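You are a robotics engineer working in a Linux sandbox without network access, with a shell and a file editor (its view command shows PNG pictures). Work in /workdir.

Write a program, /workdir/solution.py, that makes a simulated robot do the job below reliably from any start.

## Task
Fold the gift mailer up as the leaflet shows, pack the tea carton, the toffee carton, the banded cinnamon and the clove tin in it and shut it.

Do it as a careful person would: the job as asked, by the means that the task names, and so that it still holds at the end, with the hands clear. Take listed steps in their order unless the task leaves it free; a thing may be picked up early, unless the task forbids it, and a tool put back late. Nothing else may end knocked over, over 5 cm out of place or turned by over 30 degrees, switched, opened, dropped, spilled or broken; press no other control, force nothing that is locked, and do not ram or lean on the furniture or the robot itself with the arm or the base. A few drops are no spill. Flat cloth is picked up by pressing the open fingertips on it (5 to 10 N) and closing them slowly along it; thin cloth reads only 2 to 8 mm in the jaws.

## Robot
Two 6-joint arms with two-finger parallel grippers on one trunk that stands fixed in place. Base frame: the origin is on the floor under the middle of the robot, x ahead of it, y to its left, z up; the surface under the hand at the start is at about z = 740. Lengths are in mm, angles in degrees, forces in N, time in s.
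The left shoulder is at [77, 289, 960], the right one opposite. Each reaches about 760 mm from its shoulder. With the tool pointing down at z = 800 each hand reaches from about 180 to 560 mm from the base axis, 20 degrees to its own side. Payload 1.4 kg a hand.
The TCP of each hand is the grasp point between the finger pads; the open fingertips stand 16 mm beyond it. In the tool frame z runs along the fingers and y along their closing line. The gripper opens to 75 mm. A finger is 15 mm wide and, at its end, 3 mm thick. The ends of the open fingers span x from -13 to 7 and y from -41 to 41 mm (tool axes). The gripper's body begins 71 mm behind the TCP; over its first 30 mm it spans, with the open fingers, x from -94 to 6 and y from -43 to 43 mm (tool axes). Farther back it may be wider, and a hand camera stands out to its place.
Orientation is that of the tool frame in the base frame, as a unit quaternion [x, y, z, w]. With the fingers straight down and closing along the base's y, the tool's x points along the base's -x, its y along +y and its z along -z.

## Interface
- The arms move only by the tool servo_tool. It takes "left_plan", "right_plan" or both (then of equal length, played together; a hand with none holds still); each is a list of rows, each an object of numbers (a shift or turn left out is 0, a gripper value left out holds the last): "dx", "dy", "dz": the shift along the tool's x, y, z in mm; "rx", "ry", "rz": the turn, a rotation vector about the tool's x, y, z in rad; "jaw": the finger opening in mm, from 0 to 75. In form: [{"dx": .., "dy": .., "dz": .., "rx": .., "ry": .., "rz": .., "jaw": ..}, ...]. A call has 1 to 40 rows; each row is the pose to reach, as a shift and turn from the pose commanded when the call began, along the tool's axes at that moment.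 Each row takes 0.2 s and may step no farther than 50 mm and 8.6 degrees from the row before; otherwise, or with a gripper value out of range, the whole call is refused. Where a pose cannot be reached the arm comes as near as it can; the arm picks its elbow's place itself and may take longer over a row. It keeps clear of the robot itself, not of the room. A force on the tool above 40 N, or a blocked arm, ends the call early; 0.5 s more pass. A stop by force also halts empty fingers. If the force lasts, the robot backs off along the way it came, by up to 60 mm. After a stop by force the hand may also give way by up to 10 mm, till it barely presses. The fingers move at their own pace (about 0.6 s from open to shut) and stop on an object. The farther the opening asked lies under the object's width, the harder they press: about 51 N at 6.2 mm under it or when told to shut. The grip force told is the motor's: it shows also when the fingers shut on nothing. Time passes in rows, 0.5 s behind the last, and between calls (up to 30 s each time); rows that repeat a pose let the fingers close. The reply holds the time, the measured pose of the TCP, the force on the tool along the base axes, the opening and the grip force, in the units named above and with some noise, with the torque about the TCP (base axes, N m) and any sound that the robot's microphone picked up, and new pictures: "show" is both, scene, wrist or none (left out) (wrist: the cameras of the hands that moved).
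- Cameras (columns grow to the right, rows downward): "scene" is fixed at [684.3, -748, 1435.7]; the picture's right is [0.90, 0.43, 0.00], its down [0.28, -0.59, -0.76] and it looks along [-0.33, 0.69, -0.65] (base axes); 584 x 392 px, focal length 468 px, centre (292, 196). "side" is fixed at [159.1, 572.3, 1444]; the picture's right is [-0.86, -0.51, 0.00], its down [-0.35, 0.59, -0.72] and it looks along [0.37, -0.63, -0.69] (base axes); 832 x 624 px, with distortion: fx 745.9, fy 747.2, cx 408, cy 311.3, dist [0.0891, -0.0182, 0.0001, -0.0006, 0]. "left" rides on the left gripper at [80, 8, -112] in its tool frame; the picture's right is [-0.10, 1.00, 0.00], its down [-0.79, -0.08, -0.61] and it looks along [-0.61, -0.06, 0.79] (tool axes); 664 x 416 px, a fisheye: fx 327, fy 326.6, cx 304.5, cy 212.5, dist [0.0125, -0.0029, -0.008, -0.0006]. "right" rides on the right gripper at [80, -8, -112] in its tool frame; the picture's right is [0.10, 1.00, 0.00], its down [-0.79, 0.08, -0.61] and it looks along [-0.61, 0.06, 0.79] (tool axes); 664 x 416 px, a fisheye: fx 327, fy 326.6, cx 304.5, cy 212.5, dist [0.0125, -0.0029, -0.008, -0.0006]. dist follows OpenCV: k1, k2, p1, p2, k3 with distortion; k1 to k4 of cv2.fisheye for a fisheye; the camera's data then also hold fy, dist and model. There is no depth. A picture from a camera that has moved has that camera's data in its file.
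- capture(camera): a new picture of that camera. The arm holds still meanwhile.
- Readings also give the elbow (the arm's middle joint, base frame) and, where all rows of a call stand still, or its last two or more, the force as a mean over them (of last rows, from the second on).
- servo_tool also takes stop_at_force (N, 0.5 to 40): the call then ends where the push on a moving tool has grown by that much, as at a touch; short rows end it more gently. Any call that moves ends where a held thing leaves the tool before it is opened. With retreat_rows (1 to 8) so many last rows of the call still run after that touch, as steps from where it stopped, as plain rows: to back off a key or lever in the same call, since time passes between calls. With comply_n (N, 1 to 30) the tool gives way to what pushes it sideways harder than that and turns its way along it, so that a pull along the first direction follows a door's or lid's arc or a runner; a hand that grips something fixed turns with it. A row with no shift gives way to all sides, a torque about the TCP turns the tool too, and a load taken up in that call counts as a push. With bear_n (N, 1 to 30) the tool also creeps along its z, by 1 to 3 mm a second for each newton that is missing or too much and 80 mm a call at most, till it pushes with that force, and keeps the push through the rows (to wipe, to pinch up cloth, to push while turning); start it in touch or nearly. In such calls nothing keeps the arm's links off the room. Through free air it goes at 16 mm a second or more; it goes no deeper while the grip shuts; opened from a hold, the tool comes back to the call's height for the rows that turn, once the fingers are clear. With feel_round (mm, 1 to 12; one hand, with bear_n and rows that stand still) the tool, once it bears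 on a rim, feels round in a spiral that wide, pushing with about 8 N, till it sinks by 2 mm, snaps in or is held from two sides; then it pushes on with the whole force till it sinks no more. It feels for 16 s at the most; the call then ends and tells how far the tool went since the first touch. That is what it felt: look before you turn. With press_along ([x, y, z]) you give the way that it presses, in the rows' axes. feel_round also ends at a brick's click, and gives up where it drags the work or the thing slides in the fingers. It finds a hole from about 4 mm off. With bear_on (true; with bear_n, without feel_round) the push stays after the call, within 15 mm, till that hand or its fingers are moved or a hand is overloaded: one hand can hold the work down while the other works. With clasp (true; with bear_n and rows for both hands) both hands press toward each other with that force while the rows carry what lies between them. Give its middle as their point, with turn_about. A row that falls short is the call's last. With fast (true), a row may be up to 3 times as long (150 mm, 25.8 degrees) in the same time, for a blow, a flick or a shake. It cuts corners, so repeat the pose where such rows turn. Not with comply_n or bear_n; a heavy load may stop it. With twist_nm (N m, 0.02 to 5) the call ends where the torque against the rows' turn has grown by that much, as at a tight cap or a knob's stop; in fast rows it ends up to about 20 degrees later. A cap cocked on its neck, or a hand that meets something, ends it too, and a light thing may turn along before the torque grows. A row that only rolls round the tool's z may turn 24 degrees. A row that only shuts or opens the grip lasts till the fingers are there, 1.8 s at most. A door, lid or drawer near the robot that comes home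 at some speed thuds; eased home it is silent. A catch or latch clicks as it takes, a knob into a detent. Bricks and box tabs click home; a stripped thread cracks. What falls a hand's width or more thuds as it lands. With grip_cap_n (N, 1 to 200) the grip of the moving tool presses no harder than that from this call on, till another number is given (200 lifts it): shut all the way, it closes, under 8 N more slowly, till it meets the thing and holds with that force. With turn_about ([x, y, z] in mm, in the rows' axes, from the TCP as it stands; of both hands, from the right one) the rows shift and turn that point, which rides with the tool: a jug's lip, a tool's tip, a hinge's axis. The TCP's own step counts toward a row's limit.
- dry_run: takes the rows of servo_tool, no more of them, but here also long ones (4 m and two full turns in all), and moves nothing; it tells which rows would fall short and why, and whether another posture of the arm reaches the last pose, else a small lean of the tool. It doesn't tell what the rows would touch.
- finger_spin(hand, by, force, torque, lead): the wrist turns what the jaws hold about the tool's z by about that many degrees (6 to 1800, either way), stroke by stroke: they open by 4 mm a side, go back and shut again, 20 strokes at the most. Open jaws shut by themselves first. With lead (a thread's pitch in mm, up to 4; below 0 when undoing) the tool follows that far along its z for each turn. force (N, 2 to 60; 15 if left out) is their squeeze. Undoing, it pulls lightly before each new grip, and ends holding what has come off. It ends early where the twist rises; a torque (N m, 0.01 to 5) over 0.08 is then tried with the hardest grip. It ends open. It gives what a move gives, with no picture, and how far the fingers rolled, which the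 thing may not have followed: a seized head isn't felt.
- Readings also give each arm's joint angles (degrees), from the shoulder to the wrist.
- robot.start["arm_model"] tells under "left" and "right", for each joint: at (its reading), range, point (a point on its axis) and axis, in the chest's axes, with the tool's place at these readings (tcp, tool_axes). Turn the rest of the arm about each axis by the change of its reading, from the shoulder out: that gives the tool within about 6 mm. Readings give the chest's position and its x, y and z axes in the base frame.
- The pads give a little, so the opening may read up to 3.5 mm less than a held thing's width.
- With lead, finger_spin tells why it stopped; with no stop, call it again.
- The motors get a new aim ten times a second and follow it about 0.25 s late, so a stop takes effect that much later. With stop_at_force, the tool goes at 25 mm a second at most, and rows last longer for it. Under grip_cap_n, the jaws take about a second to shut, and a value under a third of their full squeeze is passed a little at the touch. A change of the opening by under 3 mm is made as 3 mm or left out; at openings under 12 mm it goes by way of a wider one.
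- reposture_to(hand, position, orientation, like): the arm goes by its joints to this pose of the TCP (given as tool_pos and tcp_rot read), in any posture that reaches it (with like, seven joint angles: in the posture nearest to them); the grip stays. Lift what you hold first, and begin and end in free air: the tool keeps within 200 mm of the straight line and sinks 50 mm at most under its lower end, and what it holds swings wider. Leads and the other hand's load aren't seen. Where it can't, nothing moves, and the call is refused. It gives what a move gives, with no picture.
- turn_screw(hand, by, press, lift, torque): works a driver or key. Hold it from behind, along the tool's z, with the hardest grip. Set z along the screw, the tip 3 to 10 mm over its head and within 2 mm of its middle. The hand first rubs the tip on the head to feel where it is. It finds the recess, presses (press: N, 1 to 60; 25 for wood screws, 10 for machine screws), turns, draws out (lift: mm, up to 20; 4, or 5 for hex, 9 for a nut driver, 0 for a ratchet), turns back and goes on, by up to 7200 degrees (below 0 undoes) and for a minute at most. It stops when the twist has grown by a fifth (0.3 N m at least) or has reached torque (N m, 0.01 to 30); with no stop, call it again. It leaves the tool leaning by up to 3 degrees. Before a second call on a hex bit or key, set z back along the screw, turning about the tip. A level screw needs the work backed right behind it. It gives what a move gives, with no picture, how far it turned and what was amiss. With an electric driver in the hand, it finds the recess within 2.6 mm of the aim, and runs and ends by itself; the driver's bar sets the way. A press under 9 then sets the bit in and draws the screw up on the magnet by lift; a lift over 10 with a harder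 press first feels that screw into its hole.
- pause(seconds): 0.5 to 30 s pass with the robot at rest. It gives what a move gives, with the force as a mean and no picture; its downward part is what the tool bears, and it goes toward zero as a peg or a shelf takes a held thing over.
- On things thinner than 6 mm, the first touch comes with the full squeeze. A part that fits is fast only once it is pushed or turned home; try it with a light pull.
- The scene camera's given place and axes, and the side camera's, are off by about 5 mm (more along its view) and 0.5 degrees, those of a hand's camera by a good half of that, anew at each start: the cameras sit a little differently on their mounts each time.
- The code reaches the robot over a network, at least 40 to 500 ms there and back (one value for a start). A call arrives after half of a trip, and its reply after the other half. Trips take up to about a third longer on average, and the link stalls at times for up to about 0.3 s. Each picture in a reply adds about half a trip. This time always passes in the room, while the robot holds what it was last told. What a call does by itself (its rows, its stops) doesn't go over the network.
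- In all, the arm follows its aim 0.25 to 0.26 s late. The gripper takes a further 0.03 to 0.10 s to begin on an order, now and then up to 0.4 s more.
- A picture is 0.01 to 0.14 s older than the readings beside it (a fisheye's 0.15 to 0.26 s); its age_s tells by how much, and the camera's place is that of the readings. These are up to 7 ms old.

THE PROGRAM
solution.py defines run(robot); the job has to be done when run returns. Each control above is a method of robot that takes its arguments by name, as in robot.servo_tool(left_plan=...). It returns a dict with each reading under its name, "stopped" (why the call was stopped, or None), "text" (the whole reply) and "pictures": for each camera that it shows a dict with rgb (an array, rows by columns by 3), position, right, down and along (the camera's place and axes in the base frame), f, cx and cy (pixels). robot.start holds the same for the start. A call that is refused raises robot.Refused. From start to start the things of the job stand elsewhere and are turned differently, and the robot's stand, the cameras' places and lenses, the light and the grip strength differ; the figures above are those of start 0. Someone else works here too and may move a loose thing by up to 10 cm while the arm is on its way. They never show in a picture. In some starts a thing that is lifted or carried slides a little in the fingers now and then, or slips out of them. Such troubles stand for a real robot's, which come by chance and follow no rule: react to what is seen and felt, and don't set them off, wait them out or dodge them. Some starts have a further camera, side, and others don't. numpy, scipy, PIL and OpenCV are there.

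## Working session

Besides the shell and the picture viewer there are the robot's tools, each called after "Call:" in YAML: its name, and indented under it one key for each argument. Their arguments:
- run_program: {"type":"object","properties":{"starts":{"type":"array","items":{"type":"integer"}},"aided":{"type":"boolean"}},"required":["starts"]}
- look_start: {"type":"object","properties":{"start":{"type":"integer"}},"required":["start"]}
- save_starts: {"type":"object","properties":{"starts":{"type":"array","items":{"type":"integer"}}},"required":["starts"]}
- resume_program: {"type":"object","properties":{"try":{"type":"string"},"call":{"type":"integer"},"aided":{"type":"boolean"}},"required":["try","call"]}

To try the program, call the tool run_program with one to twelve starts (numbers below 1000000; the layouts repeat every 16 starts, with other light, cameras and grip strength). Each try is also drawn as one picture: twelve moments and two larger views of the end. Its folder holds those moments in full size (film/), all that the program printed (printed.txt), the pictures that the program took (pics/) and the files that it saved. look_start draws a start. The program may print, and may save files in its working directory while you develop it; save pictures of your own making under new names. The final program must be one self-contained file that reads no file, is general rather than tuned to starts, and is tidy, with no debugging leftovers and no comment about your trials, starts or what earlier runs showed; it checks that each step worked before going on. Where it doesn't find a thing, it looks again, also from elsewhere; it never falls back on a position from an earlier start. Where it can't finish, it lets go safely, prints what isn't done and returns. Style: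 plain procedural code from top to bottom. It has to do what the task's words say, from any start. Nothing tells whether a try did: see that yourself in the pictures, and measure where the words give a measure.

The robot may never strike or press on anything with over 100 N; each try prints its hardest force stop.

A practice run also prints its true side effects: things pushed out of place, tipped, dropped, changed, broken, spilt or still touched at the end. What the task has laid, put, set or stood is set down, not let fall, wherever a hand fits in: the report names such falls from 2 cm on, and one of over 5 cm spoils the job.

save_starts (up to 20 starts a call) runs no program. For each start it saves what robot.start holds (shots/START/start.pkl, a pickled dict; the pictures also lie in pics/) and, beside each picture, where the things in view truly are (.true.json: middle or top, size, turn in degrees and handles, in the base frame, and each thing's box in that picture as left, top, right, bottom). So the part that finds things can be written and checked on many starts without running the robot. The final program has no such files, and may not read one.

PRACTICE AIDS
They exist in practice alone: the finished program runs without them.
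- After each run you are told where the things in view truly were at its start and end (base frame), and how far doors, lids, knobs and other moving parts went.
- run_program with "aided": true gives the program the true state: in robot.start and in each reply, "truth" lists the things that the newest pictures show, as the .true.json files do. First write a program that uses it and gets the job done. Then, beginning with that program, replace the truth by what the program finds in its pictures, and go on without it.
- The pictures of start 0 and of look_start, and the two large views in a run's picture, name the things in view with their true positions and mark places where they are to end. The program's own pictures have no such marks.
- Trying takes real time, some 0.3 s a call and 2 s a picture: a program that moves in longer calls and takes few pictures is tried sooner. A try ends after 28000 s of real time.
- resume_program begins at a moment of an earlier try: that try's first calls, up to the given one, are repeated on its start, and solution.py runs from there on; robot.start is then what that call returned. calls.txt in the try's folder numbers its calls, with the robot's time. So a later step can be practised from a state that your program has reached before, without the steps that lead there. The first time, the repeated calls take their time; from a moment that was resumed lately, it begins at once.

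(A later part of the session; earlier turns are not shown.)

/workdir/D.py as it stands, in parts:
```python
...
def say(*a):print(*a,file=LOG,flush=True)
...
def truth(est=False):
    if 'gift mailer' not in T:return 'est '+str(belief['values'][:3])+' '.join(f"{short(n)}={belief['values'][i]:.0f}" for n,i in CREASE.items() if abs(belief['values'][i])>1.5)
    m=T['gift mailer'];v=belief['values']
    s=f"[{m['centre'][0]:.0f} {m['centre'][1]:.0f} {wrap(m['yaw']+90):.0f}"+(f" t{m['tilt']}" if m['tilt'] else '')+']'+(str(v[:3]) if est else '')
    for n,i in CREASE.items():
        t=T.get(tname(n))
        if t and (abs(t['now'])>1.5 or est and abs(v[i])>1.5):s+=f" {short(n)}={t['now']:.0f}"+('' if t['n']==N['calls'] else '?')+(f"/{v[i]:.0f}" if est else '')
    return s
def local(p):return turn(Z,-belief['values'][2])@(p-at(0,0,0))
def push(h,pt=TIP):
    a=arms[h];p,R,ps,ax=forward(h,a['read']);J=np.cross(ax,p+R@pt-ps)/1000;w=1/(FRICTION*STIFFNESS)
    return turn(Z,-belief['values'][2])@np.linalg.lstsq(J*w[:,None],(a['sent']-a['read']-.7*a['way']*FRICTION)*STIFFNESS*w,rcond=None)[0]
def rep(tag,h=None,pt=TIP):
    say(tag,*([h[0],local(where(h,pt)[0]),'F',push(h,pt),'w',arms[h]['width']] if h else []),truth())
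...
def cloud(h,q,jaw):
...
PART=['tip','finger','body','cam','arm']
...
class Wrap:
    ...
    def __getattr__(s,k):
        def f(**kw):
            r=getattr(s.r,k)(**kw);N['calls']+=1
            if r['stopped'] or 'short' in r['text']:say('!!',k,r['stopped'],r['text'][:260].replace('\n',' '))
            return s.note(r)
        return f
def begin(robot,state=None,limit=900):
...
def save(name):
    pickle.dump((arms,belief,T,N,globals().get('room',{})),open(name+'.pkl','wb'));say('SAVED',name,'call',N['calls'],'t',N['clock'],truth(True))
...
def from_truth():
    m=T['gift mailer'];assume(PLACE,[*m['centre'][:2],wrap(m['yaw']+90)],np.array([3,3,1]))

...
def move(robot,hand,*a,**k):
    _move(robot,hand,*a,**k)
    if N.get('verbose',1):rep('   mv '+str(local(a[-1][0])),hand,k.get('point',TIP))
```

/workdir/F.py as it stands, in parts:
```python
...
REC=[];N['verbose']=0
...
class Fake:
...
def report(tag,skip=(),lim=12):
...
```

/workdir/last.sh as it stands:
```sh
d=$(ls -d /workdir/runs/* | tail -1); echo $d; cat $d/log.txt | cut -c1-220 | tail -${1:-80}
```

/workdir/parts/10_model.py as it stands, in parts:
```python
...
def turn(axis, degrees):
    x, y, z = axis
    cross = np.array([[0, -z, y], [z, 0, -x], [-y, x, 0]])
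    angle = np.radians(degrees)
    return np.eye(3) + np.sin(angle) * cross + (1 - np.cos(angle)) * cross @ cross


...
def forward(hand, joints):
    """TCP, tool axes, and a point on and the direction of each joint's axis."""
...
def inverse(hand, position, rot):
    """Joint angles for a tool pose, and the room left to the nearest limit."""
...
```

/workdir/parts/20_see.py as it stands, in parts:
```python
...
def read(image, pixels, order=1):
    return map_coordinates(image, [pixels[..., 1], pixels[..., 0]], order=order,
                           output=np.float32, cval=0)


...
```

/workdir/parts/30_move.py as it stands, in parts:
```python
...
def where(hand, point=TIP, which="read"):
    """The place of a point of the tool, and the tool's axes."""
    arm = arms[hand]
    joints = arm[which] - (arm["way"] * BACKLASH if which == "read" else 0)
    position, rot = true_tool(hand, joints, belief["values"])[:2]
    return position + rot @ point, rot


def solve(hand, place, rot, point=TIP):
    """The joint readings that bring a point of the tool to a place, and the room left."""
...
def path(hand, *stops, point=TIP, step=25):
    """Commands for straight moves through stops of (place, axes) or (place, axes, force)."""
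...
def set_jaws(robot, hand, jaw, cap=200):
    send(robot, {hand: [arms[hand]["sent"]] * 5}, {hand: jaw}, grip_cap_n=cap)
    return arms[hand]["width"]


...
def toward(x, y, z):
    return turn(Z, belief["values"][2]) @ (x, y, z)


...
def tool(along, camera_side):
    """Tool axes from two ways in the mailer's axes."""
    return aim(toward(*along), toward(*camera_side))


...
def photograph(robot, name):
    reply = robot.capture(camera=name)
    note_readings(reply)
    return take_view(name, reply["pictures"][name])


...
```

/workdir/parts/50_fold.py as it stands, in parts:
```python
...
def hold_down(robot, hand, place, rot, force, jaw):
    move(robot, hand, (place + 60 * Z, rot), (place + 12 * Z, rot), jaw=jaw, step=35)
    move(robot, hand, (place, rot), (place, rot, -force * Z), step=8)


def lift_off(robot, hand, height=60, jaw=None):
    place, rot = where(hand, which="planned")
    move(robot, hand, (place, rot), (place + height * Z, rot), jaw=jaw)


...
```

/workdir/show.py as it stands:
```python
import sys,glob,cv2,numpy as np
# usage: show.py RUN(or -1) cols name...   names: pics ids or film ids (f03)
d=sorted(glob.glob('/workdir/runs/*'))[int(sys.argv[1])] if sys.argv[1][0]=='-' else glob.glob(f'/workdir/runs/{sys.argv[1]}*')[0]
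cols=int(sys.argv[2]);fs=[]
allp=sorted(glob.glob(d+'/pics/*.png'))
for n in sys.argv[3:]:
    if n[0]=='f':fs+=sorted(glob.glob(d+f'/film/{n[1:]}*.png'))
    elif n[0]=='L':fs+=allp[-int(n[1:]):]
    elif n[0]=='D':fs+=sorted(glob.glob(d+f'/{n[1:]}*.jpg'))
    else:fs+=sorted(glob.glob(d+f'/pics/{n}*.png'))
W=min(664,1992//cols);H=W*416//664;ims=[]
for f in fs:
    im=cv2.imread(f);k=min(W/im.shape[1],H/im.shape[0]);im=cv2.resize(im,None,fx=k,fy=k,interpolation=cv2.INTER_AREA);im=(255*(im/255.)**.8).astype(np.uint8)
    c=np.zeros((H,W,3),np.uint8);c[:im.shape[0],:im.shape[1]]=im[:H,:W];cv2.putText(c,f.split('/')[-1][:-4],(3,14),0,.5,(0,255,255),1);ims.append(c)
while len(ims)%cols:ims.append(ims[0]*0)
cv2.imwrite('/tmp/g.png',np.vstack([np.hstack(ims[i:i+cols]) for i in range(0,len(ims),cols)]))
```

View /tmp/g.png

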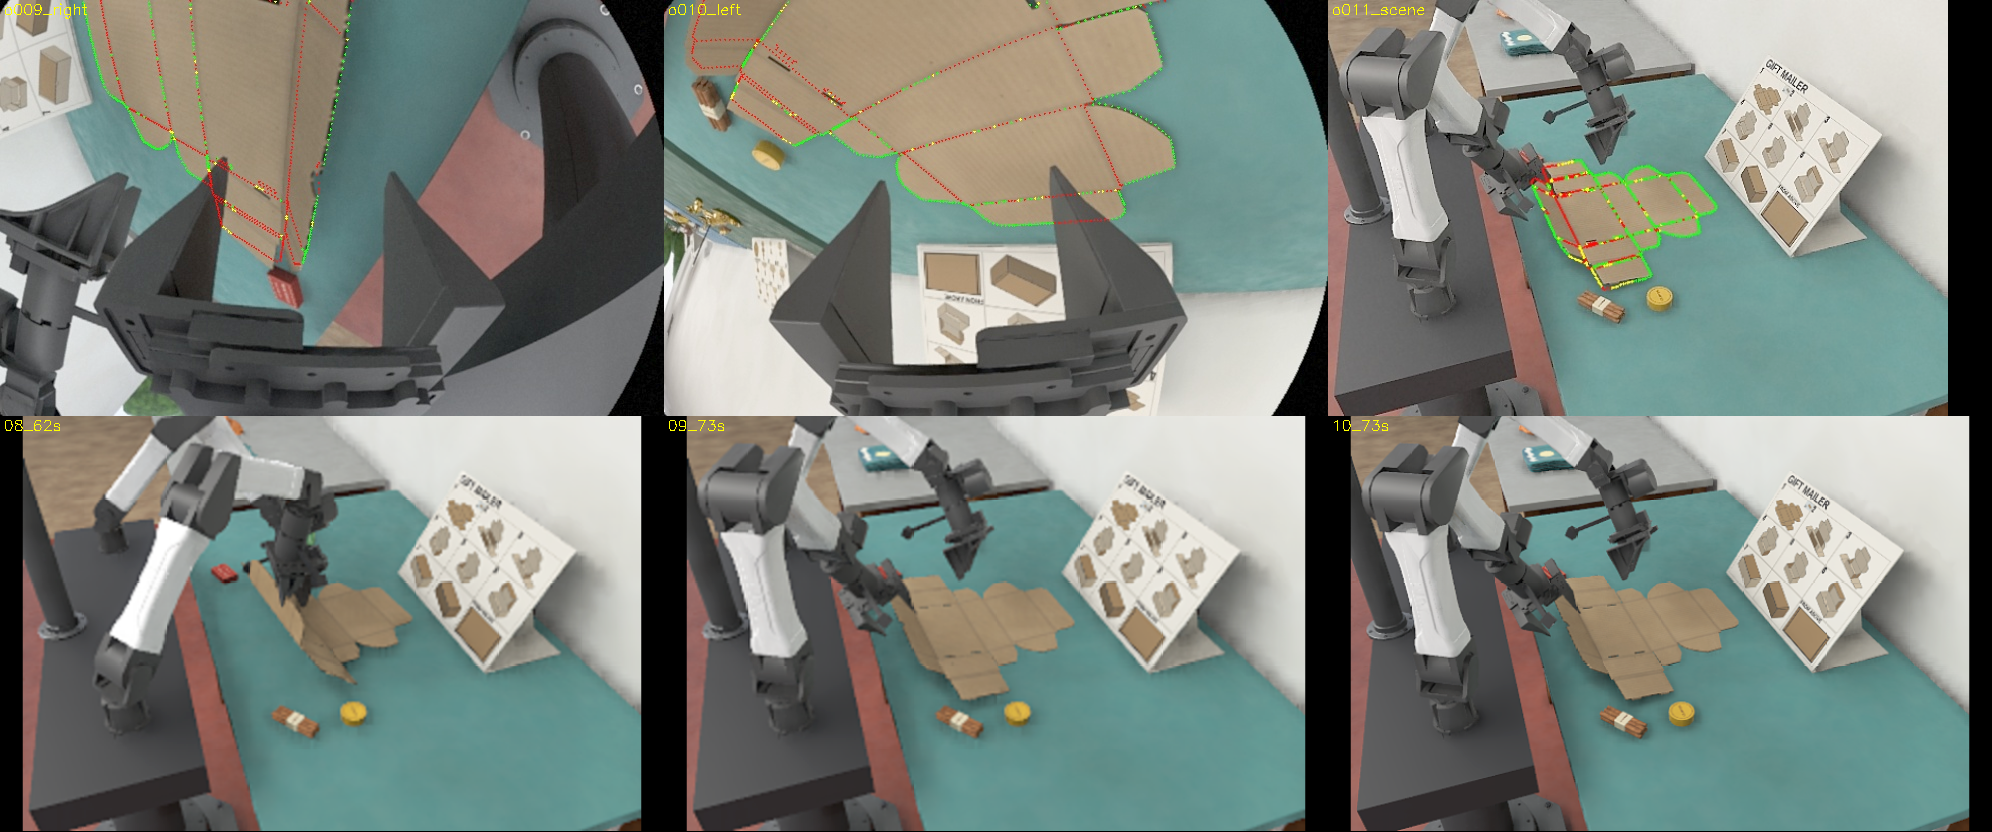

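```bash
cd /workdir; cat >> D.py <<'E'
def jd(h):
    a=arms[h];say('      dq',h[0],np.round(a['sent']-a['read']-.7*a['way']*FRICTION,2),'tau',np.round(100*(a['sent']-a['read']-.7*a['way']*FRICTION)*STIFFNESS),'q',a['read'])
E
cat > solution.py <<'E'
import sys; sys.path.insert(0,'/workdir')
from D import *
def run(robot):
    robot=begin(robot,'021_start4/b',limit=600)
    hold_down(robot, "left", at(80, 75, CARD), tool((0.1, -0.5, -1), (-0.5, 1, 0)), 16, 0)
    rot = turn(toward(0, 1, 0), -31) @ tool((0, 0.25, -1), (0, -1, 0))
    grip = on("front", (-91, -45, 0), "front", 59)
    move(robot, "right", (grip + toward(-35, 0, 50), rot), (grip + toward(-28, 0, -2), rot),
         (grip, rot), jaw=75, step=15)
    width = set_jaws(robot, "right", 0, cap=30);save('g');jd('right')
    hinge, axis = at(56.5, 0, CARD / 2), toward(0, 1, 0)
    for tip in (10,20,30,40,50,60,70,80):
        place = on("front", (-91, -45, 0), "front", 59 - 0.4 * tip)
        move(robot, "right",(hinge + turn(axis, tip) @ (place - hinge), turn(axis, 0.6 * tip) @ rot),step=10);jd('right')
    photograph(robot,'side');photograph(robot,'scene');photograph(robot,'right')
E
```

```text
(no output)
```

Call:
resume_program:
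  try: "021_start4"
  call: 23
  aided: true

```text
start 4: the program crashed; ended at 68 s after 11 calls; force stops 0; side effects: gift front is still touched; gift back is still touched; picture: runs/022_start4/film.png
truly, at the start (base frame, mm): gift mailer middle [456.0, -7.0, 741.0], turned -88.0 degrees; tea carton middle [565.0, 373.0, 750.0], turned 68.0 degrees; gift mailer inside top [460.0, -7.0, 743.0], turned -88.0 degrees; toffee carton middle [311.0, 275.0, 749.0], turned 109.0 degrees; banded cinnamon middle [339.0, -291.0, 749.0], turned 128.0 degrees; clove tin middle [448.0, -308.0, 749.0], turned 89.0 degrees; gift mailer left front ear middle [364.0, 114.0, 741.0], turned to -0.0 degrees (shut 90.0, open 0.0); gift mailer left inner wall middle [447.0, 197.0, 741.0], turned to 0.0 degrees (shut 90.0, open 0.0); gift mailer left wall top middle [449.0, 163.0, 741.0], turned to 0.0 degrees (shut 90.0, open 0.0); gift mailer right front ear middle [375.0, -135.0, 741.0], turned to -0.0 degrees (shut 90.0, open 0.0); gift mailer left outer wall middle [450.0, 128.0, 741.0], turned to -0.0 degrees (shut 90.0, open 0.0); gift mailer front wall middle [368.0, -11.0, 741.0], turned to 0.0 degrees (shut 90.0, open 0.0); gift mailer right outer wall middle [462.0, -142.0, 741.0], turned to -0.0 degrees (shut 90.0, open 0.0); gift mailer right wall top middle [463.0, -176.0, 741.0], turned to 0.0 degrees (shut 90.0, open 0.0); gift mailer right inner wall middle [465.0, -211.0, 741.0], turned to 0.0 degrees (shut 90.0, open 0.0); gift mailer left back ear middle [537.0, 122.0, 741.0], turned to 0.0 degrees (shut 90.0, open 0.0)
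truly, at the end (base frame, mm): gift mailer middle [422.0, -13.0, 791.0], turned -85.0 degrees; tea carton middle [565.0, 373.0, 750.0], turned 68.0 degrees; gift mailer inside top [425.0, -13.0, 788.0], turned -85.0 degrees; toffee carton middle [311.0, 275.0, 749.0], turned 109.0 degrees; banded cinnamon middle [339.0, -291.0, 749.0], turned 128.0 degrees; clove tin middle [448.0, -308.0, 749.0], turned 89.0 degrees; gift mailer left back ear middle [468.0, 116.0, 742.0], turned to 0.1 degrees (shut 90.0, open 0.0); gift mailer front wall middle [401.0, -15.0, 870.0], turned to 42.4 degrees (shut 90.0, open 0.0); gift mailer left outer wall middle [411.0, 121.0, 791.0], turned to 2.3 degrees (shut 90.0, open 0.0); gift mailer right front ear middle [412.0, -140.0, 869.0], turned to 0.1 degrees (shut 90.0, open 0.0); gift mailer back wall middle [481.0, -8.0, 742.0], turned to 60.2 degrees (shut 90.0, open 0.0); gift mailer left wall top middle [409.0, 156.0, 792.0], turned to 0.7 degrees (shut 90.0, open 0.0); gift mailer left lid wing middle [557.0, 115.0, 742.0], turned to 0.3 degrees (shut 90.0, open 0.0); gift mailer left inner wall middle [407.0, 190.0, 793.0], turned to -0.0 degrees (shut 90.0, open 0.0); gift mailer lid middle [567.0, 0.0, 742.0], turned to 0.2 degrees (shut 90.0, open 0.0); gift mailer right outer wall middle [435.0, -148.0, 791.0], turned to 0.9 degrees (shut 90.0, open 0.0)
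truly, parts that move: gift mailer left front ear turns from 90 (shut) to 0 (open) degrees: -0 at the start, -0 to 0.1 on the way, 0.1 at the end; gift mailer left inner wall turns from 90 (shut) to 0 (open) degrees: 0 at the start, 0 to 0 on the way, -0 at the end; gift mailer left wall top turns from 90 (shut) to 0 (open) degrees: 0 at the start, 0 to 0.8 on the way, 0.7 at the end; gift mailer right front ear turns from 90 (shut) to 0 (open) degrees: -0 at the start, -0 to 0.1 on the way, 0.1 at the end; gift mailer left outer wall turns from 90 (shut) to 0 (open) degrees: -0 at the start, -0.1 to 2.6 on the way, 2.3 at the end; gift mailer front wall turns from 90 (shut) to 0 (open) degrees: 0 at the start, 0 to 56.5 on the way, 42.4 at the end; gift mailer right outer wall turns from 90 (shut) to 0 (open) degrees: -0 at the start, -0 to 0.9 on the way, 0.9 at the end; gift mailer right wall top turns from 90 (shut) to 0 (open) degrees: 0 at the start, 0 to 1 on the way, 0.8 at the end
Traceback (most recent call last):
  File "solution.py", line 14, in run
    move(robot, "right",(hinge + turn(axis, tip) @ (place - hinge), turn(axis, 0.6 * tip) @ rot),step=10);jd('right')
    ~~~~^^^^^^^^^^^^^^^^^^^^^^^^^^^^^^^^^^^^^^^^^^^^^^^^^^^^^^^^^^^^^^^^^^^^^^^^^^^^^^^^^^^^^^^^^^^^^^^^^
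  File "/workdir/D.py", line 98, in move
    _move(robot,hand,*a,**k)
    ~~~~~^^^^^^^^^^^^^^^^^^^
  File "/workdir/parts/30_move.py", line 132, in move
    send(robot, {hand: path(hand, *stops, point=point, step=step)}, jaws, **options)
                       ~~~~^^^^^^^^^^^^^^^^^^^^^^^^^^^^^^^^^^^^^^
  File "/workdir/parts/30_move.py", line 80, in path
    raise Trouble(f"the {hand} hand cannot reach {np.round(goal)}")
D.Trouble: the right hand cannot reach [440. -55. 886.]
```

```bash
cd /workdir; ./last.sh 60; python3 show.py -1 3 L3
```

```text
/workdir/runs/022_start4
   mv [80.  75.  14.8] l [80.  75.7 12.6] F [-0.  -0.3 -0.3] w 0.0 [389 -13 3] front=16
   mv [80.  75.   2.8] l [77.7 78.   7.4] F [  0.4  -1.2 -18.1] w 0.0 [389 -14 3] front=16
   mv [-74.3 -45.   31. ] r [-76.7 -47.4  27.3] F [-0.   0.2 -0.2] w 75.0 [389 -14 3] front=17
SAVED g call 27 t 58.5 [393 -16 5][390.4 -12.8   3.1] front=56/16
      dq r [-0.2  0.   0.4 -1.3 -2.6  1.1] tau [-27.   6.  59. -22. -46.  20.] q [ 54.9  20.4 140.2  -9.6 106.5 -48.1]
   mv [-69.4 -45.   52.3] r [-65.7 -52.   53. ] F [-1.6  1.5 -0.2] w 2.7 [394 -16 5 t9] front=54 back=9
      dq r [ 0.  -0.3 -0.3  0.  -2.3  1.2] tau [  1. -43. -47.   1. -40.  22.] q [ 51.3  16.4 134.6   3.  100.5 -49. ]
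   mv [-60.9 -45.   72.7] r [-58.  -51.5  71. ] F [-2.3  1.3  1.8] w 2.7 [396 -15 5 t18] front=52 back=18 lo=2
      dq r [-0.  -0.6 -0.4  0.2 -2.   1.4] tau [ -3. -79. -56.   3. -36.  24.] q [ 47.7  15.9 126.5  15.8  94.8 -50.6]
   mv [-49.1 -45.   91.5] r [-48.3 -51.5  86.1] F [-2.3  1.   3.5] w 2.7 [398 -15 5 t25] front=51 back=25 lo=2
      dq r [-0.1 -0.4 -0.8  0.5 -1.7  1.4] tau [ -11.  -51. -114.    9.  -30.   24.] q [ 44.1  18.2 117.1  27.8  89.4 -52.6]
   mv [-34.3 -45.  108.3] r [-35.6 -50.6 102.4] F [-1.3  0.8  3.2] w 2.7 [403 -15 5 t34] front=49 back=33 lo=2
      dq r [-0.1 -0.3 -0.8  0.1 -1.2  1.4] tau [ -13.  -40. -109.    2.  -21.   24.] q [ 40.6  22.4 105.6  40.3  84.3 -55. ]
   mv [-16.7 -45.  122.5] r [-20.6 -50.8 117.1] F [-0.3  1.   2.1] w 2.7 [408 -14 5 t43] front=47 back=43 lo=3
      dq r [-0.1 -0.3 -0.6 -0.7 -1.1  1.2] tau [-21. -40. -79. -12. -19.  21.] q [ 37.4  28.8  92.   53.4  80.1 -57.4]
   mv [  3.  -45.  133.6] r [ -4.  -50.2 128. ] F [0.4 1.  2.1] w 2.7 [414 -14 5 t51] front=46 back=51 lo=2
      dq r [-0.3 -0.3 -0.6 -1.2 -0.8  1.1] tau [-39. -49. -82. -21. -15.  19.] q [ 34.6  37.5  75.9  67.1  76.4 -60. ]
   mv [ 24.4 -45.  141.5] r [ 15.2 -49.7 138.6] F [0.8 1.2 2.9] w 2.7 [422 -13 5 t60] front=42 back=60 lo=2
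      dq r [-0.5  0.3 -1.2 -1.2 -1.   1.1] tau [ -66.   45. -172.  -22.  -17.   19.] q [ 32.2  48.8  55.   82.7  73.6 -62.7]
```

View /tmp/g.png

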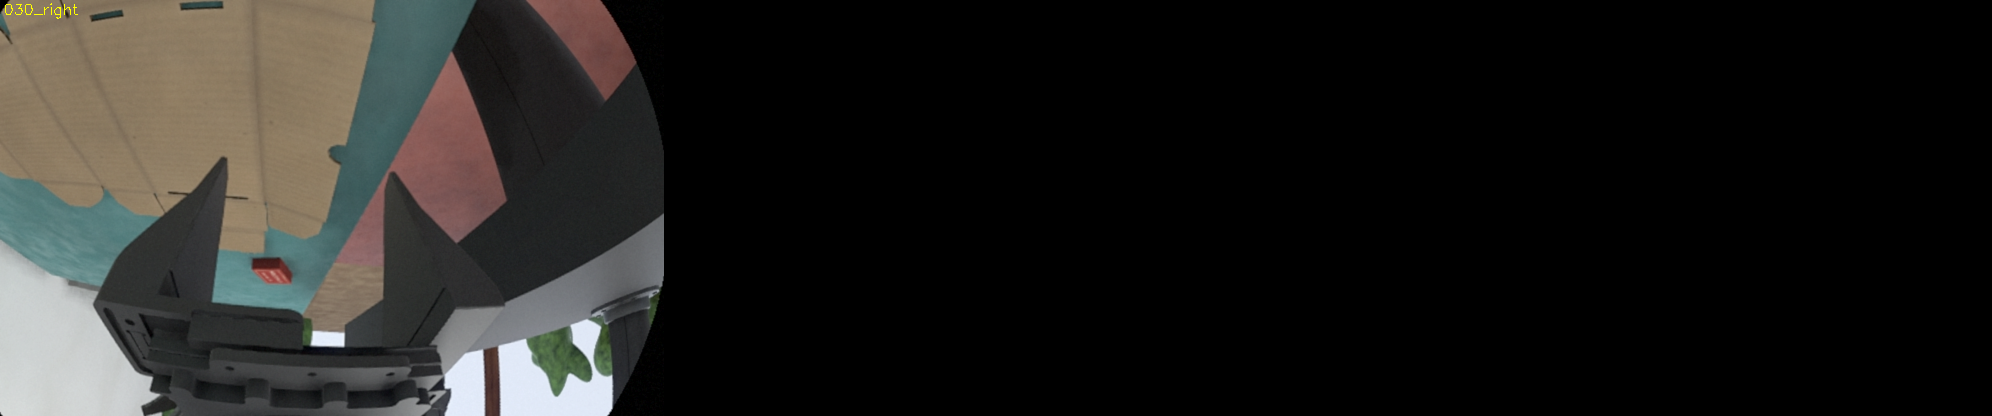

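```bash
cd /workdir; cat > solution.py <<'E'
import sys; sys.path.insert(0,'/workdir')
from D import *
def run(robot):
    robot=begin(robot,'022_start4/g',limit=600);N['verbose']=0
    lift_off(robot,'left',30);from_truth();belief['values'][:2]+=(1.5,0)
    hold_down(robot, "left", at(20, 75, CARD), tool((0.1, -0.6, -1), (-0.2, 1, 0)), 20, 0)
    p,R=where('right');hinge, axis = at(-56.5, 0, CARD / 2), toward(0, 1, 0)
    for a in (0,-10,-20,-30,-20,-10,0,10,20,30,40,50,60,50,40,30,20,10,0,-10,-20,-30):
        q=[solve('right',hinge+turn(axis,a+d)@(p-hinge),turn(axis,a+d)@R)[0] for d in(0,1)]
        move(robot, "right",(hinge + turn(axis, a) @ (p - hinge), turn(axis, a) @ R),step=10)
        A=arms['right'];tau=(A['sent']-A['read']-.7*A['way']*FRICTION)*STIFFNESS
        say(a,round(tau@(q[1]-q[0]),3),'raw',round(((A['sent']-A['read'])*STIFFNESS)@(q[1]-q[0]),3),np.round(tau*100),truth())
E
```

```text
(no output)
```

Call:
resume_program:
  try: "022_start4"
  call: 27
  aided: true

```text
start 4: the program crashed; ended at 69 s after 6 calls; force stops 0; side effects: gift is still touched; gift front is still touched; picture: runs/023_start4/film.png
truly, at the start (base frame, mm): gift mailer middle [456.0, -7.0, 741.0], turned -88.0 degrees; tea carton middle [565.0, 373.0, 750.0], turned 68.0 degrees; gift mailer inside top [460.0, -7.0, 743.0], turned -88.0 degrees; toffee carton middle [311.0, 275.0, 749.0], turned 109.0 degrees; banded cinnamon middle [339.0, -291.0, 749.0], turned 128.0 degrees; clove tin middle [448.0, -308.0, 749.0], turned 89.0 degrees; gift mailer left front ear middle [364.0, 114.0, 741.0], turned to -0.0 degrees (shut 90.0, open 0.0); gift mailer left inner wall middle [447.0, 197.0, 741.0], turned to 0.0 degrees (shut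 90.0, open 0.0); gift mailer left wall top middle [449.0, 163.0, 741.0], turned to 0.0 degrees (shut 90.0, open 0.0); gift mailer right front ear middle [375.0, -135.0, 741.0], turned to -0.0 degrees (shut 90.0, open 0.0); gift mailer left outer wall middle [450.0, 128.0, 741.0], turned to -0.0 degrees (shut 90.0, open 0.0); gift mailer front wall middle [368.0, -11.0, 741.0], turned to 0.0 degrees (shut 90.0, open 0.0); gift mailer right outer wall middle [462.0, -142.0, 741.0], turned to -0.0 degrees (shut 90.0, open 0.0); gift mailer right wall top middle [463.0, -176.0, 741.0], turned to 0.0 degrees (shut 90.0, open 0.0); gift mailer right inner wall middle [465.0, -211.0, 741.0], turned to 0.0 degrees (shut 90.0, open 0.0); gift mailer left back ear middle [537.0, 122.0, 741.0], turned to 0.0 degrees (shut 90.0, open 0.0)
truly, at the end (base frame, mm): gift mailer middle [394.0, -15.0, 741.0], turned -85.0 degrees; tea carton middle [565.0, 373.0, 750.0], turned 68.0 degrees; gift mailer inside top [398.0, -15.0, 743.0], turned -85.0 degrees; toffee carton middle [311.0, 275.0, 749.0], turned 109.0 degrees; banded cinnamon middle [339.0, -291.0, 749.0], turned 128.0 degrees; clove tin middle [448.0, -308.0, 749.0], turned 89.0 degrees; gift mailer left outer wall middle [382.0, 119.0, 742.0], turned to 0.3 degrees (shut 90.0, open 0.0); gift mailer front wall middle [314.0, -22.0, 762.0], turned to 41.1 degrees (shut 90.0, open 0.0); gift mailer right front ear middle [326.0, -147.0, 761.0], turned to 0.1 degrees (shut 90.0, open 0.0); gift mailer left back ear middle [469.0, 117.0, 742.0], turned to 0.1 degrees (shut 90.0, open 0.0); gift mailer left wall top middle [379.0, 154.0, 742.0], turned to 0.7 degrees (shut 90.0, open 0.0); gift mailer left front ear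 middle [304.0, 102.0, 761.0], turned to 0.1 degrees (shut 90.0, open 0.0); gift mailer back wall middle [482.0, -8.0, 741.0], turned to 0.0 degrees (shut 90.0, open 0.0); gift mailer left inner wall middle [376.0, 188.0, 742.0], turned to -0.0 degrees (shut 90.0, open 0.0); gift mailer right outer wall middle [406.0, -150.0, 742.0], turned to 0.1 degrees (shut 90.0, open 0.0); gift mailer right wall top middle [409.0, -185.0, 742.0], turned to 0.7 degrees (shut 90.0, open 0.0)
truly, parts that move: gift mailer left front ear turns from 90 (shut) to 0 (open) degrees: -0 at the start, -0 to 0.1 on the way, 0.1 at the end; gift mailer left inner wall turns from 90 (shut) to 0 (open) degrees: 0 at the start, 0 to 0 on the way, -0 at the end; gift mailer left wall top turns from 90 (shut) to 0 (open) degrees: 0 at the start, 0 to 0.7 on the way, 0.7 at the end; gift mailer right front ear turns from 90 (shut) to 0 (open) degrees: -0 at the start, -0 to 0.1 on the way, 0.1 at the end; gift mailer left outer wall turns from 90 (shut) to 0 (open) degrees: -0 at the start, -0 to 0.3 on the way, 0.3 at the end; gift mailer front wall turns from 90 (shut) to 0 (open) degrees: 0 at the start, 0 to 56.6 on the way, 41.1 at the end; gift mailer right outer wall turns from 90 (shut) to 0 (open) degrees: -0 at the start, -0 to 0.3 on the way, 0.1 at the end; gift mailer right wall top turns from 90 (shut) to 0 (open) degrees: 0 at the start, 0 to 0.8 on the way, 0.7 at the end
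Traceback (most recent call last):
  File "solution.py", line 10, in run
    move(robot, "right",(hinge + turn(axis, a) @ (p - hinge), turn(axis, a) @ R),step=10)
    ~~~~^^^^^^^^^^^^^^^^^^^^^^^^^^^^^^^^^^^^^^^^^^^^^^^^^^^^^^^^^^^^^^^^^^^^^^^^^^^^^^^^^
  File "/workdir/D.py", line 98, in move
    _move(robot,hand,*a,**k)
    ~~~~~^^^^^^^^^^^^^^^^^^^
  File "/workdir/parts/30_move.py", line 132, in move
    send(robot, {hand: path(hand, *stops, point=point, step=step)}, jaws, **options)
    ~~~~^^^^^^^^^^^^^^^^^^^^^^^^^^^^^^^^^^^^^^^^^^^^^^^^^^^^^^^^^^^^^^^^^^^^^^^^^^^^
  File "/workdir/parts/30_move.py", line 127, in send
    raise Trouble(f"a move ended early ({reply['stopped'] or 'out of reach'})")
D.Trouble: a move ended early (out of reach)
```

```bash
cd /workdir; ./last.sh 60
```

```text
/workdir/runs/023_start4
0 0.219 raw 0.577 [-14.  28. -15.   2.  -3.   4.] [394 -15 5] front=57
-10 -0.301 raw -1.572 [-0. 15. 31. -5. -5.  2.] [394 -15 5] front=47
!! servo_tool None clock: 68.9 left_tool_pos: [399.0, 78.7, 749.5] left_tcp_rot: [0.568, 0.788, -0.166, 0.169] left_force: [-2.0, 2.0, 26.5] left_moment: [-0.09, -0.32, -0.04] left_grip_width: 0.0 left_grasp_force: 42.4 
```

```bash
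cd /workdir; cat > solution.py <<'E'
import sys; sys.path.insert(0,'/workdir')
from D import *
def run(robot):
    robot=begin(robot,'022_start4/g',limit=600);N['verbose']=0
    lift_off(robot,'left',30);from_truth();belief['values'][:2]+=(1.5,0)
    hold_down(robot, "left", at(35, 75, CARD), tool((0.0, -0.7, -1), (0, 1, 0)), 20, 0)
    p,R=where('right');hinge, axis = at(-56.5, 0, CARD / 2), toward(0, 1, 0)
    set_jaws(robot,'right',75)
    R2=turn(axis,-25)@tool((0,.25,-1),(0,-1,0))
    move(robot,'right',(p+toward(-25,0,0),R),(p+toward(-35,0,60),R2));rep('rel')
    move(robot,'right',(at(-130,-45,50),R2),(at(-128,-45,10),R2),jaw=0)
    for a in (20,30,40,50,60,70,80,70,60,50,40,50,60,70,80,90,100,120,140,160,170,160,140,120,100,90,80):
        move(robot, "right",(on('front',(-56.5-48,-45,-4.5),'front',a),R2),step=8)
        r=local(where('right')[0])-(-56.5,0,1.4);F=push('right')
        say(a,F,'M',round(np.cross(r,F)[1]/1000,3),r,truth())
E
```

```text
(no output)
```

Call:
resume_program:
  try: "022_start4"
  call: 27
  aided: true

```text
start 4: the program crashed; ended at 71 s after 6 calls; force stops 0; side effects: gift is still touched; picture: runs/024_start4/film.png
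truly, at the start (base frame, mm): gift mailer middle [456.0, -7.0, 741.0], turned -88.0 degrees; tea carton middle [565.0, 373.0, 750.0], turned 68.0 degrees; gift mailer inside top [460.0, -7.0, 743.0], turned -88.0 degrees; toffee carton middle [311.0, 275.0, 749.0], turned 109.0 degrees; banded cinnamon middle [339.0, -291.0, 749.0], turned 128.0 degrees; clove tin middle [448.0, -308.0, 749.0], turned 89.0 degrees; gift mailer left front ear middle [364.0, 114.0, 741.0], turned to -0.0 degrees (shut 90.0, open 0.0); gift mailer left inner wall middle [447.0, 197.0, 741.0], turned to 0.0 degrees (shut 90.0, open 0.0); gift mailer left wall top middle [449.0, 163.0, 741.0], turned to 0.0 degrees (shut 90.0, open 0.0); gift mailer right front ear middle [375.0, -135.0, 741.0], turned to -0.0 degrees (shut 90.0, open 0.0); gift mailer left outer wall middle [450.0, 128.0, 741.0], turned to -0.0 degrees (shut 90.0, open 0.0); gift mailer front wall middle [368.0, -11.0, 741.0], turned to 0.0 degrees (shut 90.0, open 0.0); gift mailer right outer wall middle [462.0, -142.0, 741.0], turned to -0.0 degrees (shut 90.0, open 0.0); gift mailer right wall top middle [463.0, -176.0, 741.0], turned to 0.0 degrees (shut 90.0, open 0.0); gift mailer right inner wall middle [465.0, -211.0, 741.0], turned to 0.0 degrees (shut 90.0, open 0.0); gift mailer left back ear middle [537.0, 122.0, 741.0], turned to 0.0 degrees (shut 90.0, open 0.0)
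truly, at the end (base frame, mm): gift mailer middle [394.0, -15.0, 741.0], turned -85.0 degrees; tea carton middle [565.0, 373.0, 750.0], turned 68.0 degrees; gift mailer inside top [398.0, -15.0, 743.0], turned -85.0 degrees; toffee carton middle [311.0, 275.0, 749.0], turned 109.0 degrees; banded cinnamon middle [339.0, -291.0, 749.0], turned 128.0 degrees; clove tin middle [448.0, -308.0, 749.0], turned 89.0 degrees; gift mailer left outer wall middle [382.0, 119.0, 742.0], turned to 0.3 degrees (shut 90.0, open 0.0); gift mailer left back ear middle [469.0, 117.0, 742.0], turned to 0.1 degrees (shut 90.0, open 0.0); gift mailer front wall middle [311.0, -23.0, 758.0], turned to 30.9 degrees (shut 90.0, open 0.0); gift mailer left wall top middle [379.0, 154.0, 742.0], turned to 0.7 degrees (shut 90.0, open 0.0); gift mailer back wall middle [482.0, -8.0, 742.0], turned to 0.1 degrees (shut 90.0, open 0.0); gift mailer right front ear middle [323.0, -147.0, 757.0], turned to 0.1 degrees (shut 90.0, open 0.0); gift mailer left front ear middle [301.0, 102.0, 757.0], turned to 0.1 degrees (shut 90.0, open 0.0); gift mailer left inner wall middle [376.0, 188.0, 742.0], turned to -0.0 degrees (shut 90.0, open 0.0); gift mailer left lid wing middle [558.0, 115.0, 742.0], turned to 0.1 degrees (shut 90.0, open 0.0); gift mailer lid middle [568.0, 0.0, 742.0], turned to 0.0 degrees (shut 90.0, open 0.0)
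truly, parts that move: gift mailer left front ear turns from 90 (shut) to 0 (open) degrees: -0 at the start, -0 to 0.1 on the way, 0.1 at the end; gift mailer left inner wall turns from 90 (shut) to 0 (open) degrees: 0 at the start, 0 to 0 on the way, -0 at the end; gift mailer left wall top turns from 90 (shut) to 0 (open) degrees: 0 at the start, 0 to 0.7 on the way, 0.7 at the end; gift mailer right front ear turns from 90 (shut) to 0 (open) degrees: -0 at the start, -0 to 0.1 on the way, 0.1 at the end; gift mailer left outer wall turns from 90 (shut) to 0 (open) degrees: -0 at the start, -0 to 0.3 on the way, 0.3 at the end; gift mailer front wall turns from 90 (shut) to 0 (open) degrees: 0 at the start, 0 to 56.6 on the way, 30.9 at the end; gift mailer right outer wall turns from 90 (shut) to 0 (open) degrees: -0 at the start, -0 to 0.3 on the way, 0.1 at the end; gift mailer right wall top turns from 90 (shut) to 0 (open) degrees: 0 at the start, 0 to 0.8 on the way, 0.8 at the end
Traceback (most recent call last):
  File "solution.py", line 11, in run
    move(robot,'right',(at(-130,-45,50),R2),(at(-128,-45,10),R2),jaw=0)
    ~~~~^^^^^^^^^^^^^^^^^^^^^^^^^^^^^^^^^^^^^^^^^^^^^^^^^^^^^^^^^^^^^^^
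  File "/workdir/D.py", line 98, in move
    _move(robot,hand,*a,**k)
    ~~~~~^^^^^^^^^^^^^^^^^^^
  File "/workdir/parts/30_move.py", line 132, in move
    send(robot, {hand: path(hand, *stops, point=point, step=step)}, jaws, **options)
    ~~~~^^^^^^^^^^^^^^^^^^^^^^^^^^^^^^^^^^^^^^^^^^^^^^^^^^^^^^^^^^^^^^^^^^^^^^^^^^^^
  File "/workdir/parts/30_move.py", line 127, in send
    raise Trouble(f"a move ended early ({reply['stopped'] or 'out of reach'})")
D.Trouble: a move ended early (out of reach)
```

```bash
cd /workdir; ./last.sh 60
```

```text
/workdir/runs/024_start4
rel [394 -15 5] front=31
!! servo_tool None clock: 71.1 left_tool_pos: [417.9, 80.6, 749.5] left_tcp_rot: [0.639, 0.72, -0.202, 0.183] left_force: [-2.2, 1.7, 26.1] left_moment: [-0.14, -0.23, -0.02] left_grip_width: 0.0 left_grasp_force: 41.6 l
```

```bash
cd /workdir; tail -3 runs/024*/calls.txt | cut -c1-700; python3 - <<'E'
s=open('D.py').read()
s=s.replace("r['text'][:260].replace('\\n',' ')","' | '.join(l for l in r['text'].split('\\n') if not l.startswith(('left_','right_','chest','clock')))[:500]")
open('D.py','w').write(s)
E
cat > /tmp/t2.py <<'E'
import sys;sys.path.insert(0,'/workdir')
from F import *
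r=Fake(395.5,-15,5,front=31)
R2=turn(toward(0,1,0),-25)@tool((0,.25,-1),(0,-1,0))
move(r,'right',(at(-130,-45,50),R2));REC.clear();move(r,'right',(at(-128,-45,10),R2),jaw=0);report('x',lim=60)
q=arms['right']['read'];print(q,forward('right',q)[2],forward('right',q)[0])
E
python3 /tmp/t2.py; python3 show.py -1 2 f09 f10 f11
```

```text
31 68.6 s servo_tool
32 70.2 s servo_tool
33 71.1 s servo_tool
x r n=2 room 28(J3) apart 251 | front finger 21@1 | rfe finger 46@1 | table finger 25@1 | plate body 36@1
[ 58.7  19.2 147.  -12.6 100.8 -42. ] [[  60.  -300.   960. ]
 [  70.4 -282.9  960. ]
 [ 115.4 -208.9 1209.4]
 [ 176.2 -109.1  985.9]
 [ 193.4  -80.9  919.6]
 [ 207.3  -70.9  888. ]] [266.  -76.9 763.7]
```

View /tmp/g.png

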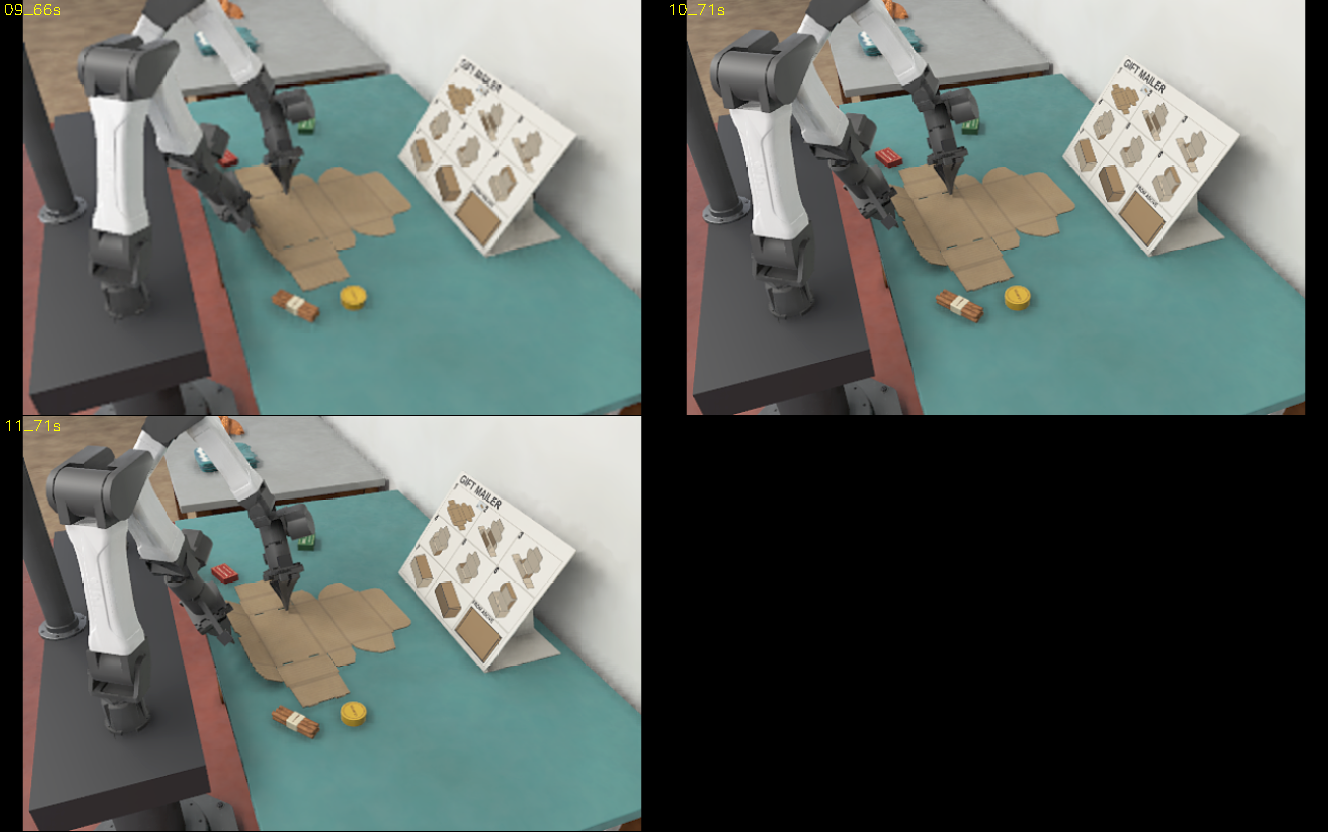

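```bash
cd /workdir; cat > solution.py <<'E'
import sys; sys.path.insert(0,'/workdir')
from D import *
def run(robot):
    robot=begin(robot,limit=600);N['verbose']=0
    move(robot,'left',(np.array([300,350,900.]),TOOL_DOWN))
    h='right';out=[]
    for y,z,pitch,lean,cam in [(-70,750,25,.25,-Y),(-70,750,35,.25,-Y),(-70,750,45,.25,-Y),(-70,750,35,.25,Y),(-70,750,25,.25,-X),(-70,800,35,.25,-Y),(-70,850,35,.25,-X),(-200,750,35,0,-Y),(-200,750,20,0,-X),(0,750,35,.6,-Y),(-200,900,0,0,-X),(-70,750,60,.25,-Y)]:
        R=turn(Y,-pitch)@aim(np.array([0,lean,-1]),cam)
        Q=[inverse(h,np.array([x,y,z])-R@TIP,R) for x in range(400,180,-10)]
        Q=[q for q,r in Q if r>1]
        if not Q:continue
        rows=[dict(zip(("dx","dy","dz","rx","ry","rz"),gap(h,arms[h]['sent'],q).tolist()),jaw=0.) for q in Q]
        r=robot.r.dry_run(right_plan=rows);say(y,z,pitch,lean,cam,len(Q),r['text'][:420]);out.append((Q,r['text']))
    pickle.dump(out,open('dry.pk','wb'))
E
```

```text
(no output)
```

Call:
run_program:
  starts: [4]

```text
start 4: the program ran to its end; ended at 3 s after 13 calls; force stops 0; side effects: none; picture: runs/025_start4/film.png
truly, at the start (base frame, mm): gift mailer middle [456.0, -7.0, 741.0], turned -88.0 degrees; tea carton middle [565.0, 373.0, 750.0], turned 68.0 degrees; gift mailer inside top [460.0, -7.0, 743.0], turned -88.0 degrees; toffee carton middle [311.0, 275.0, 749.0], turned 109.0 degrees; banded cinnamon middle [339.0, -291.0, 749.0], turned 128.0 degrees; clove tin middle [448.0, -308.0, 749.0], turned 89.0 degrees; gift mailer left front ear middle [364.0, 114.0, 741.0], turned to -0.0 degrees (shut 90.0, open 0.0); gift mailer left inner wall middle [447.0, 197.0, 741.0], turned to 0.0 degrees (shut 90.0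, open 0.0); gift mailer left wall top middle [449.0, 163.0, 741.0], turned to 0.0 degrees (shut 90.0, open 0.0); gift mailer right front ear middle [375.0, -135.0, 741.0], turned to -0.0 degrees (shut 90.0, open 0.0); gift mailer left outer wall middle [450.0, 128.0, 741.0], turned to -0.0 degrees (shut 90.0, open 0.0); gift mailer front wall middle [368.0, -11.0, 741.0], turned to 0.0 degrees (shut 90.0, open 0.0); gift mailer right outer wall middle [462.0, -142.0, 741.0], turned to -0.0 degrees (shut 90.0, open 0.0); gift mailer right wall top middle [463.0, -176.0, 741.0], turned to 0.0 degrees (shut 90.0, open 0.0); gift mailer right inner wall middle [465.0, -211.0, 741.0], turned to 0.0 degrees (shut 90.0, open 0.0); gift mailer left back ear middle [537.0, 122.0, 741.0], turned to 0.0 degrees (shut 90.0, open 0.0)
truly, at the end (base frame, mm): gift mailer middle [456.0, -7.0, 741.0], turned -88.0 degrees; tea carton middle [565.0, 373.0, 750.0], turned 68.0 degrees; gift mailer inside top [460.0, -7.0, 743.0], turned -88.0 degrees; toffee carton middle [311.0, 275.0, 749.0], turned 109.0 degrees; banded cinnamon middle [339.0, -291.0, 749.0], turned 128.0 degrees; clove tin middle [448.0, -308.0, 749.0], turned 89.0 degrees; gift mailer right front ear middle [375.0, -135.0, 741.0], turned to -0.0 degrees (shut 90.0, open 0.0); gift mailer front wall middle [368.0, -11.0, 741.0], turned to 0.0 degrees (shut 90.0, open 0.0); gift mailer left inner wall middle [447.0, 197.0, 741.0], turned to 0.0 degrees (shut 90.0, open 0.0); gift mailer right outer wall middle [462.0, -142.0, 741.0], turned to -0.0 degrees (shut 90.0, open 0.0); gift mailer right wall top middle [463.0, -176.0, 741.0], turned to 0.0 degrees (shut 90.0, open 0.0); gift mailer right inner wall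 middle [465.0, -211.0, 741.0], turned to 0.0 degrees (shut 90.0, open 0.0); gift mailer left wall top middle [449.0, 163.0, 741.0], turned to 0.0 degrees (shut 90.0, open 0.0); gift mailer left front ear middle [364.0, 114.0, 741.0], turned to -0.0 degrees (shut 90.0, open 0.0); gift mailer left outer wall middle [450.0, 128.0, 741.0], turned to -0.0 degrees (shut 90.0, open 0.0); gift mailer right back ear middle [548.0, -128.0, 741.0], turned to 0.0 degrees (shut 90.0, open 0.0)
truly, parts that move: gift mailer left front ear turns from 90 (shut) to 0 (open) degrees: -0 at the start, -0 to -0 on the way, -0 at the end; gift mailer left inner wall turns from 90 (shut) to 0 (open) degrees: 0 at the start, 0 to 0 on the way, 0 at the end; gift mailer left wall top turns from 90 (shut) to 0 (open) degrees: 0 at the start, 0 to 0 on the way, 0 at the end; gift mailer right front ear turns from 90 (shut) to 0 (open) degrees: -0 at the start, -0 to -0 on the way, -0 at the end; gift mailer left outer wall turns from 90 (shut) to 0 (open) degrees: -0 at the start, -0 to -0 on the way, -0 at the end; gift mailer front wall turns from 90 (shut) to 0 (open) degrees: 0 at the start, 0 to 0 on the way, 0 at the end; gift mailer right outer wall turns from 90 (shut) to 0 (open) degrees: -0 at the start, -0 to -0 on the way, -0 at the end; gift mailer right wall top turns from 90 (shut) to 0 (open) degrees: 0 at the start, 0 to 0 on the way, 0 at the end
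```

```bash
cd /workdir; cut -c1-480 runs/025*/log.txt
```

```text
-70 750 25 0.25 [-0. -1. -0.] 22 right hand would fall short: row 15, 16, 17, 18, 19, 20, 21, 22 (row 15: the arm would meet the robot's body; short by 5.0 mm and 0.0 degrees; no clear posture reaches the last pose from here)
-70 750 35 0.25 [-0. -1. -0.] 22 right hand would fall short: row 14, 15, 16, 17, 18, 19, 20, 21, 22 (row 14: the arm would meet the robot's body; short by 5.0 mm and 0.0 degrees; no clear posture reaches the last pose from here)
-70 750 45 0.25 [-0. -1. -0.] 22 right hand would fall short: row 11, 12, 13, 14, 15, 16, 17, 18, 19, 20, 21, 22 (row 11: the arm would meet the robot's body; short by 11.0 mm and 0.0 degrees; no clear posture reaches the last pose from here)
-70 750 35 0.25 [0. 1. 0.] 3 every row is in reach
-70 750 25 0.25 [-1. -0. -0.] 22 right hand would fall short: row 10, 11, 12, 13, 14, 15, 16, 17, 18, 19, 20, 21, 22 (row 10: the arm would meet the robot's body; short by 5.0 mm and 0.0 degrees; no clear posture reaches the last pose from here; it does with the tool turned by [-21.0, 21.0, -4.0] degrees about the base axes)
-70 800 35 0.25 [-0. -1. -0.] 22 right hand would fall short: row 14, 15, 16, 17, 18, 19, 20, 21, 22 (row 14: the arm would meet the robot's body; short by 5.0 mm and 0.0 degrees; no clear posture reaches the last pose from here)
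-70 850 35 0.25 [-1. -0. -0.] 22 every row is in reach
-200 750 35 0 [-0. -1. -0.] 22 right hand would fall short: row 15, 16, 17, 18, 19, 20, 21, 22 (row 15: the arm would meet the robot's body; short by 13.0 mm and 0.0 degrees; no clear posture reaches the last pose from here)
-200 750 20 0 [-1. -0. -0.] 22 right hand would fall short: row 11, 12, 13, 14, 15, 16, 17, 18, 19, 20, 21, 22 (row 11: the arm would meet the robot's body; short by 8.0 mm and 0.0 degrees; no clear posture reaches the last pose from here; it does with the tool turned by [-20.0, 21.0, -7.0] degrees about the base axes)
0 750 35 0.6 [-0. -1. -0.] 22 right hand would fall short: row 13, 14, 15, 16, 17, 18, 19, 20, 21, 22 (row 13: the arm would meet the robot's body; short by 4.0 mm and 0.0 degrees; no clear posture reaches the last pose from here)
-200 900 0 0 [-1. -0. -0.] 22 every row is in reach
-70 750 60 0.25 [-0. -1. -0.] 22 right hand would fall short: row 2, 3, 4, 5, 6, 7, 8, 9, 10, 11, 12, 13, 14, 15, 16, 17, 18, 19, 20, 21, 22 (row 2: the arm would meet the robot's body; short by 9.0 mm and 0.0 degrees; no clear posture reaches the last pose from here)
```

```bash
cd /workdir; cat > /tmp/t2.py <<'E'
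import sys,re;sys.path.insert(0,'/workdir')
from F import *
r=Fake(395.5,-15,5)
for Q,t in pickle.load(open('/workdir/runs/025_start4/dry.pk','rb')):
    m=re.search(r'\(row (\d+).*short by ([\d.]+)',t)
    if not m:continue
    q=Q[int(m[1])-1];W=cloud('right',q,0);W[:,0]+=float(m[2])
    o=[]
    for k in(2,3,4):
        w=W[W[:,4]==k];d=np.hypot(np.maximum(w[:,0]-130,0),np.maximum(np.abs(w[:,2]-878)-15,0))-w[:,3];i=d.argmin();o.append(f"{PART[k]} {d[i]:.0f} {w[i,:4].round()}")
    print(*o,sep=' | ')
E
python3 /tmp/t2.py
```

```text
body 29 [184. -74. 923.  33.] | cam 66 [ 203. -108.  882.    7.] | arm 30 [193. -73. 913.  36.]
body 5 [166. -74. 906.  33.] | cam 54 [ 191. -108.  870.    7.] | arm 13 [170. -85. 921.  36.]
body 13 [176. -74. 885.  33.] | cam 71 [ 208. -108.  853.    7.] | arm 13 [ 171. -101.  921.   36.]
body 119 [ 277. -115.  932.   33.] | cam 34 [ 176. -111.  831.   22.] | arm 116 [ 273. -121.  945.   36.]
body 32 [162.  -9. 887.   0.] | cam 60 [ 191. -108.  920.    7.] | arm 30 [188. -64. 925.  36.]
body 5 [ 166. -158.  902.   33.] | cam 48 [ 200. -292.  868.   22.] | arm 13 [ 171. -169.  919.   36.]
body 128 [ 284. -200.  939.   33.] | cam 25 [ 175. -208.  848.   22.] | arm 127 [ 281. -205.  954.   36.]
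body 17 [180. -59. 899.  33.] | cam 74 [210. -79. 855.   7.] | arm 16 [179. -71. 910.  36.]
body 72 [234. -74. 845.  33.] | cam 141 [ 272. -108.  823.    7.] | arm 35 [ 201. -122.  886.   36.]
```

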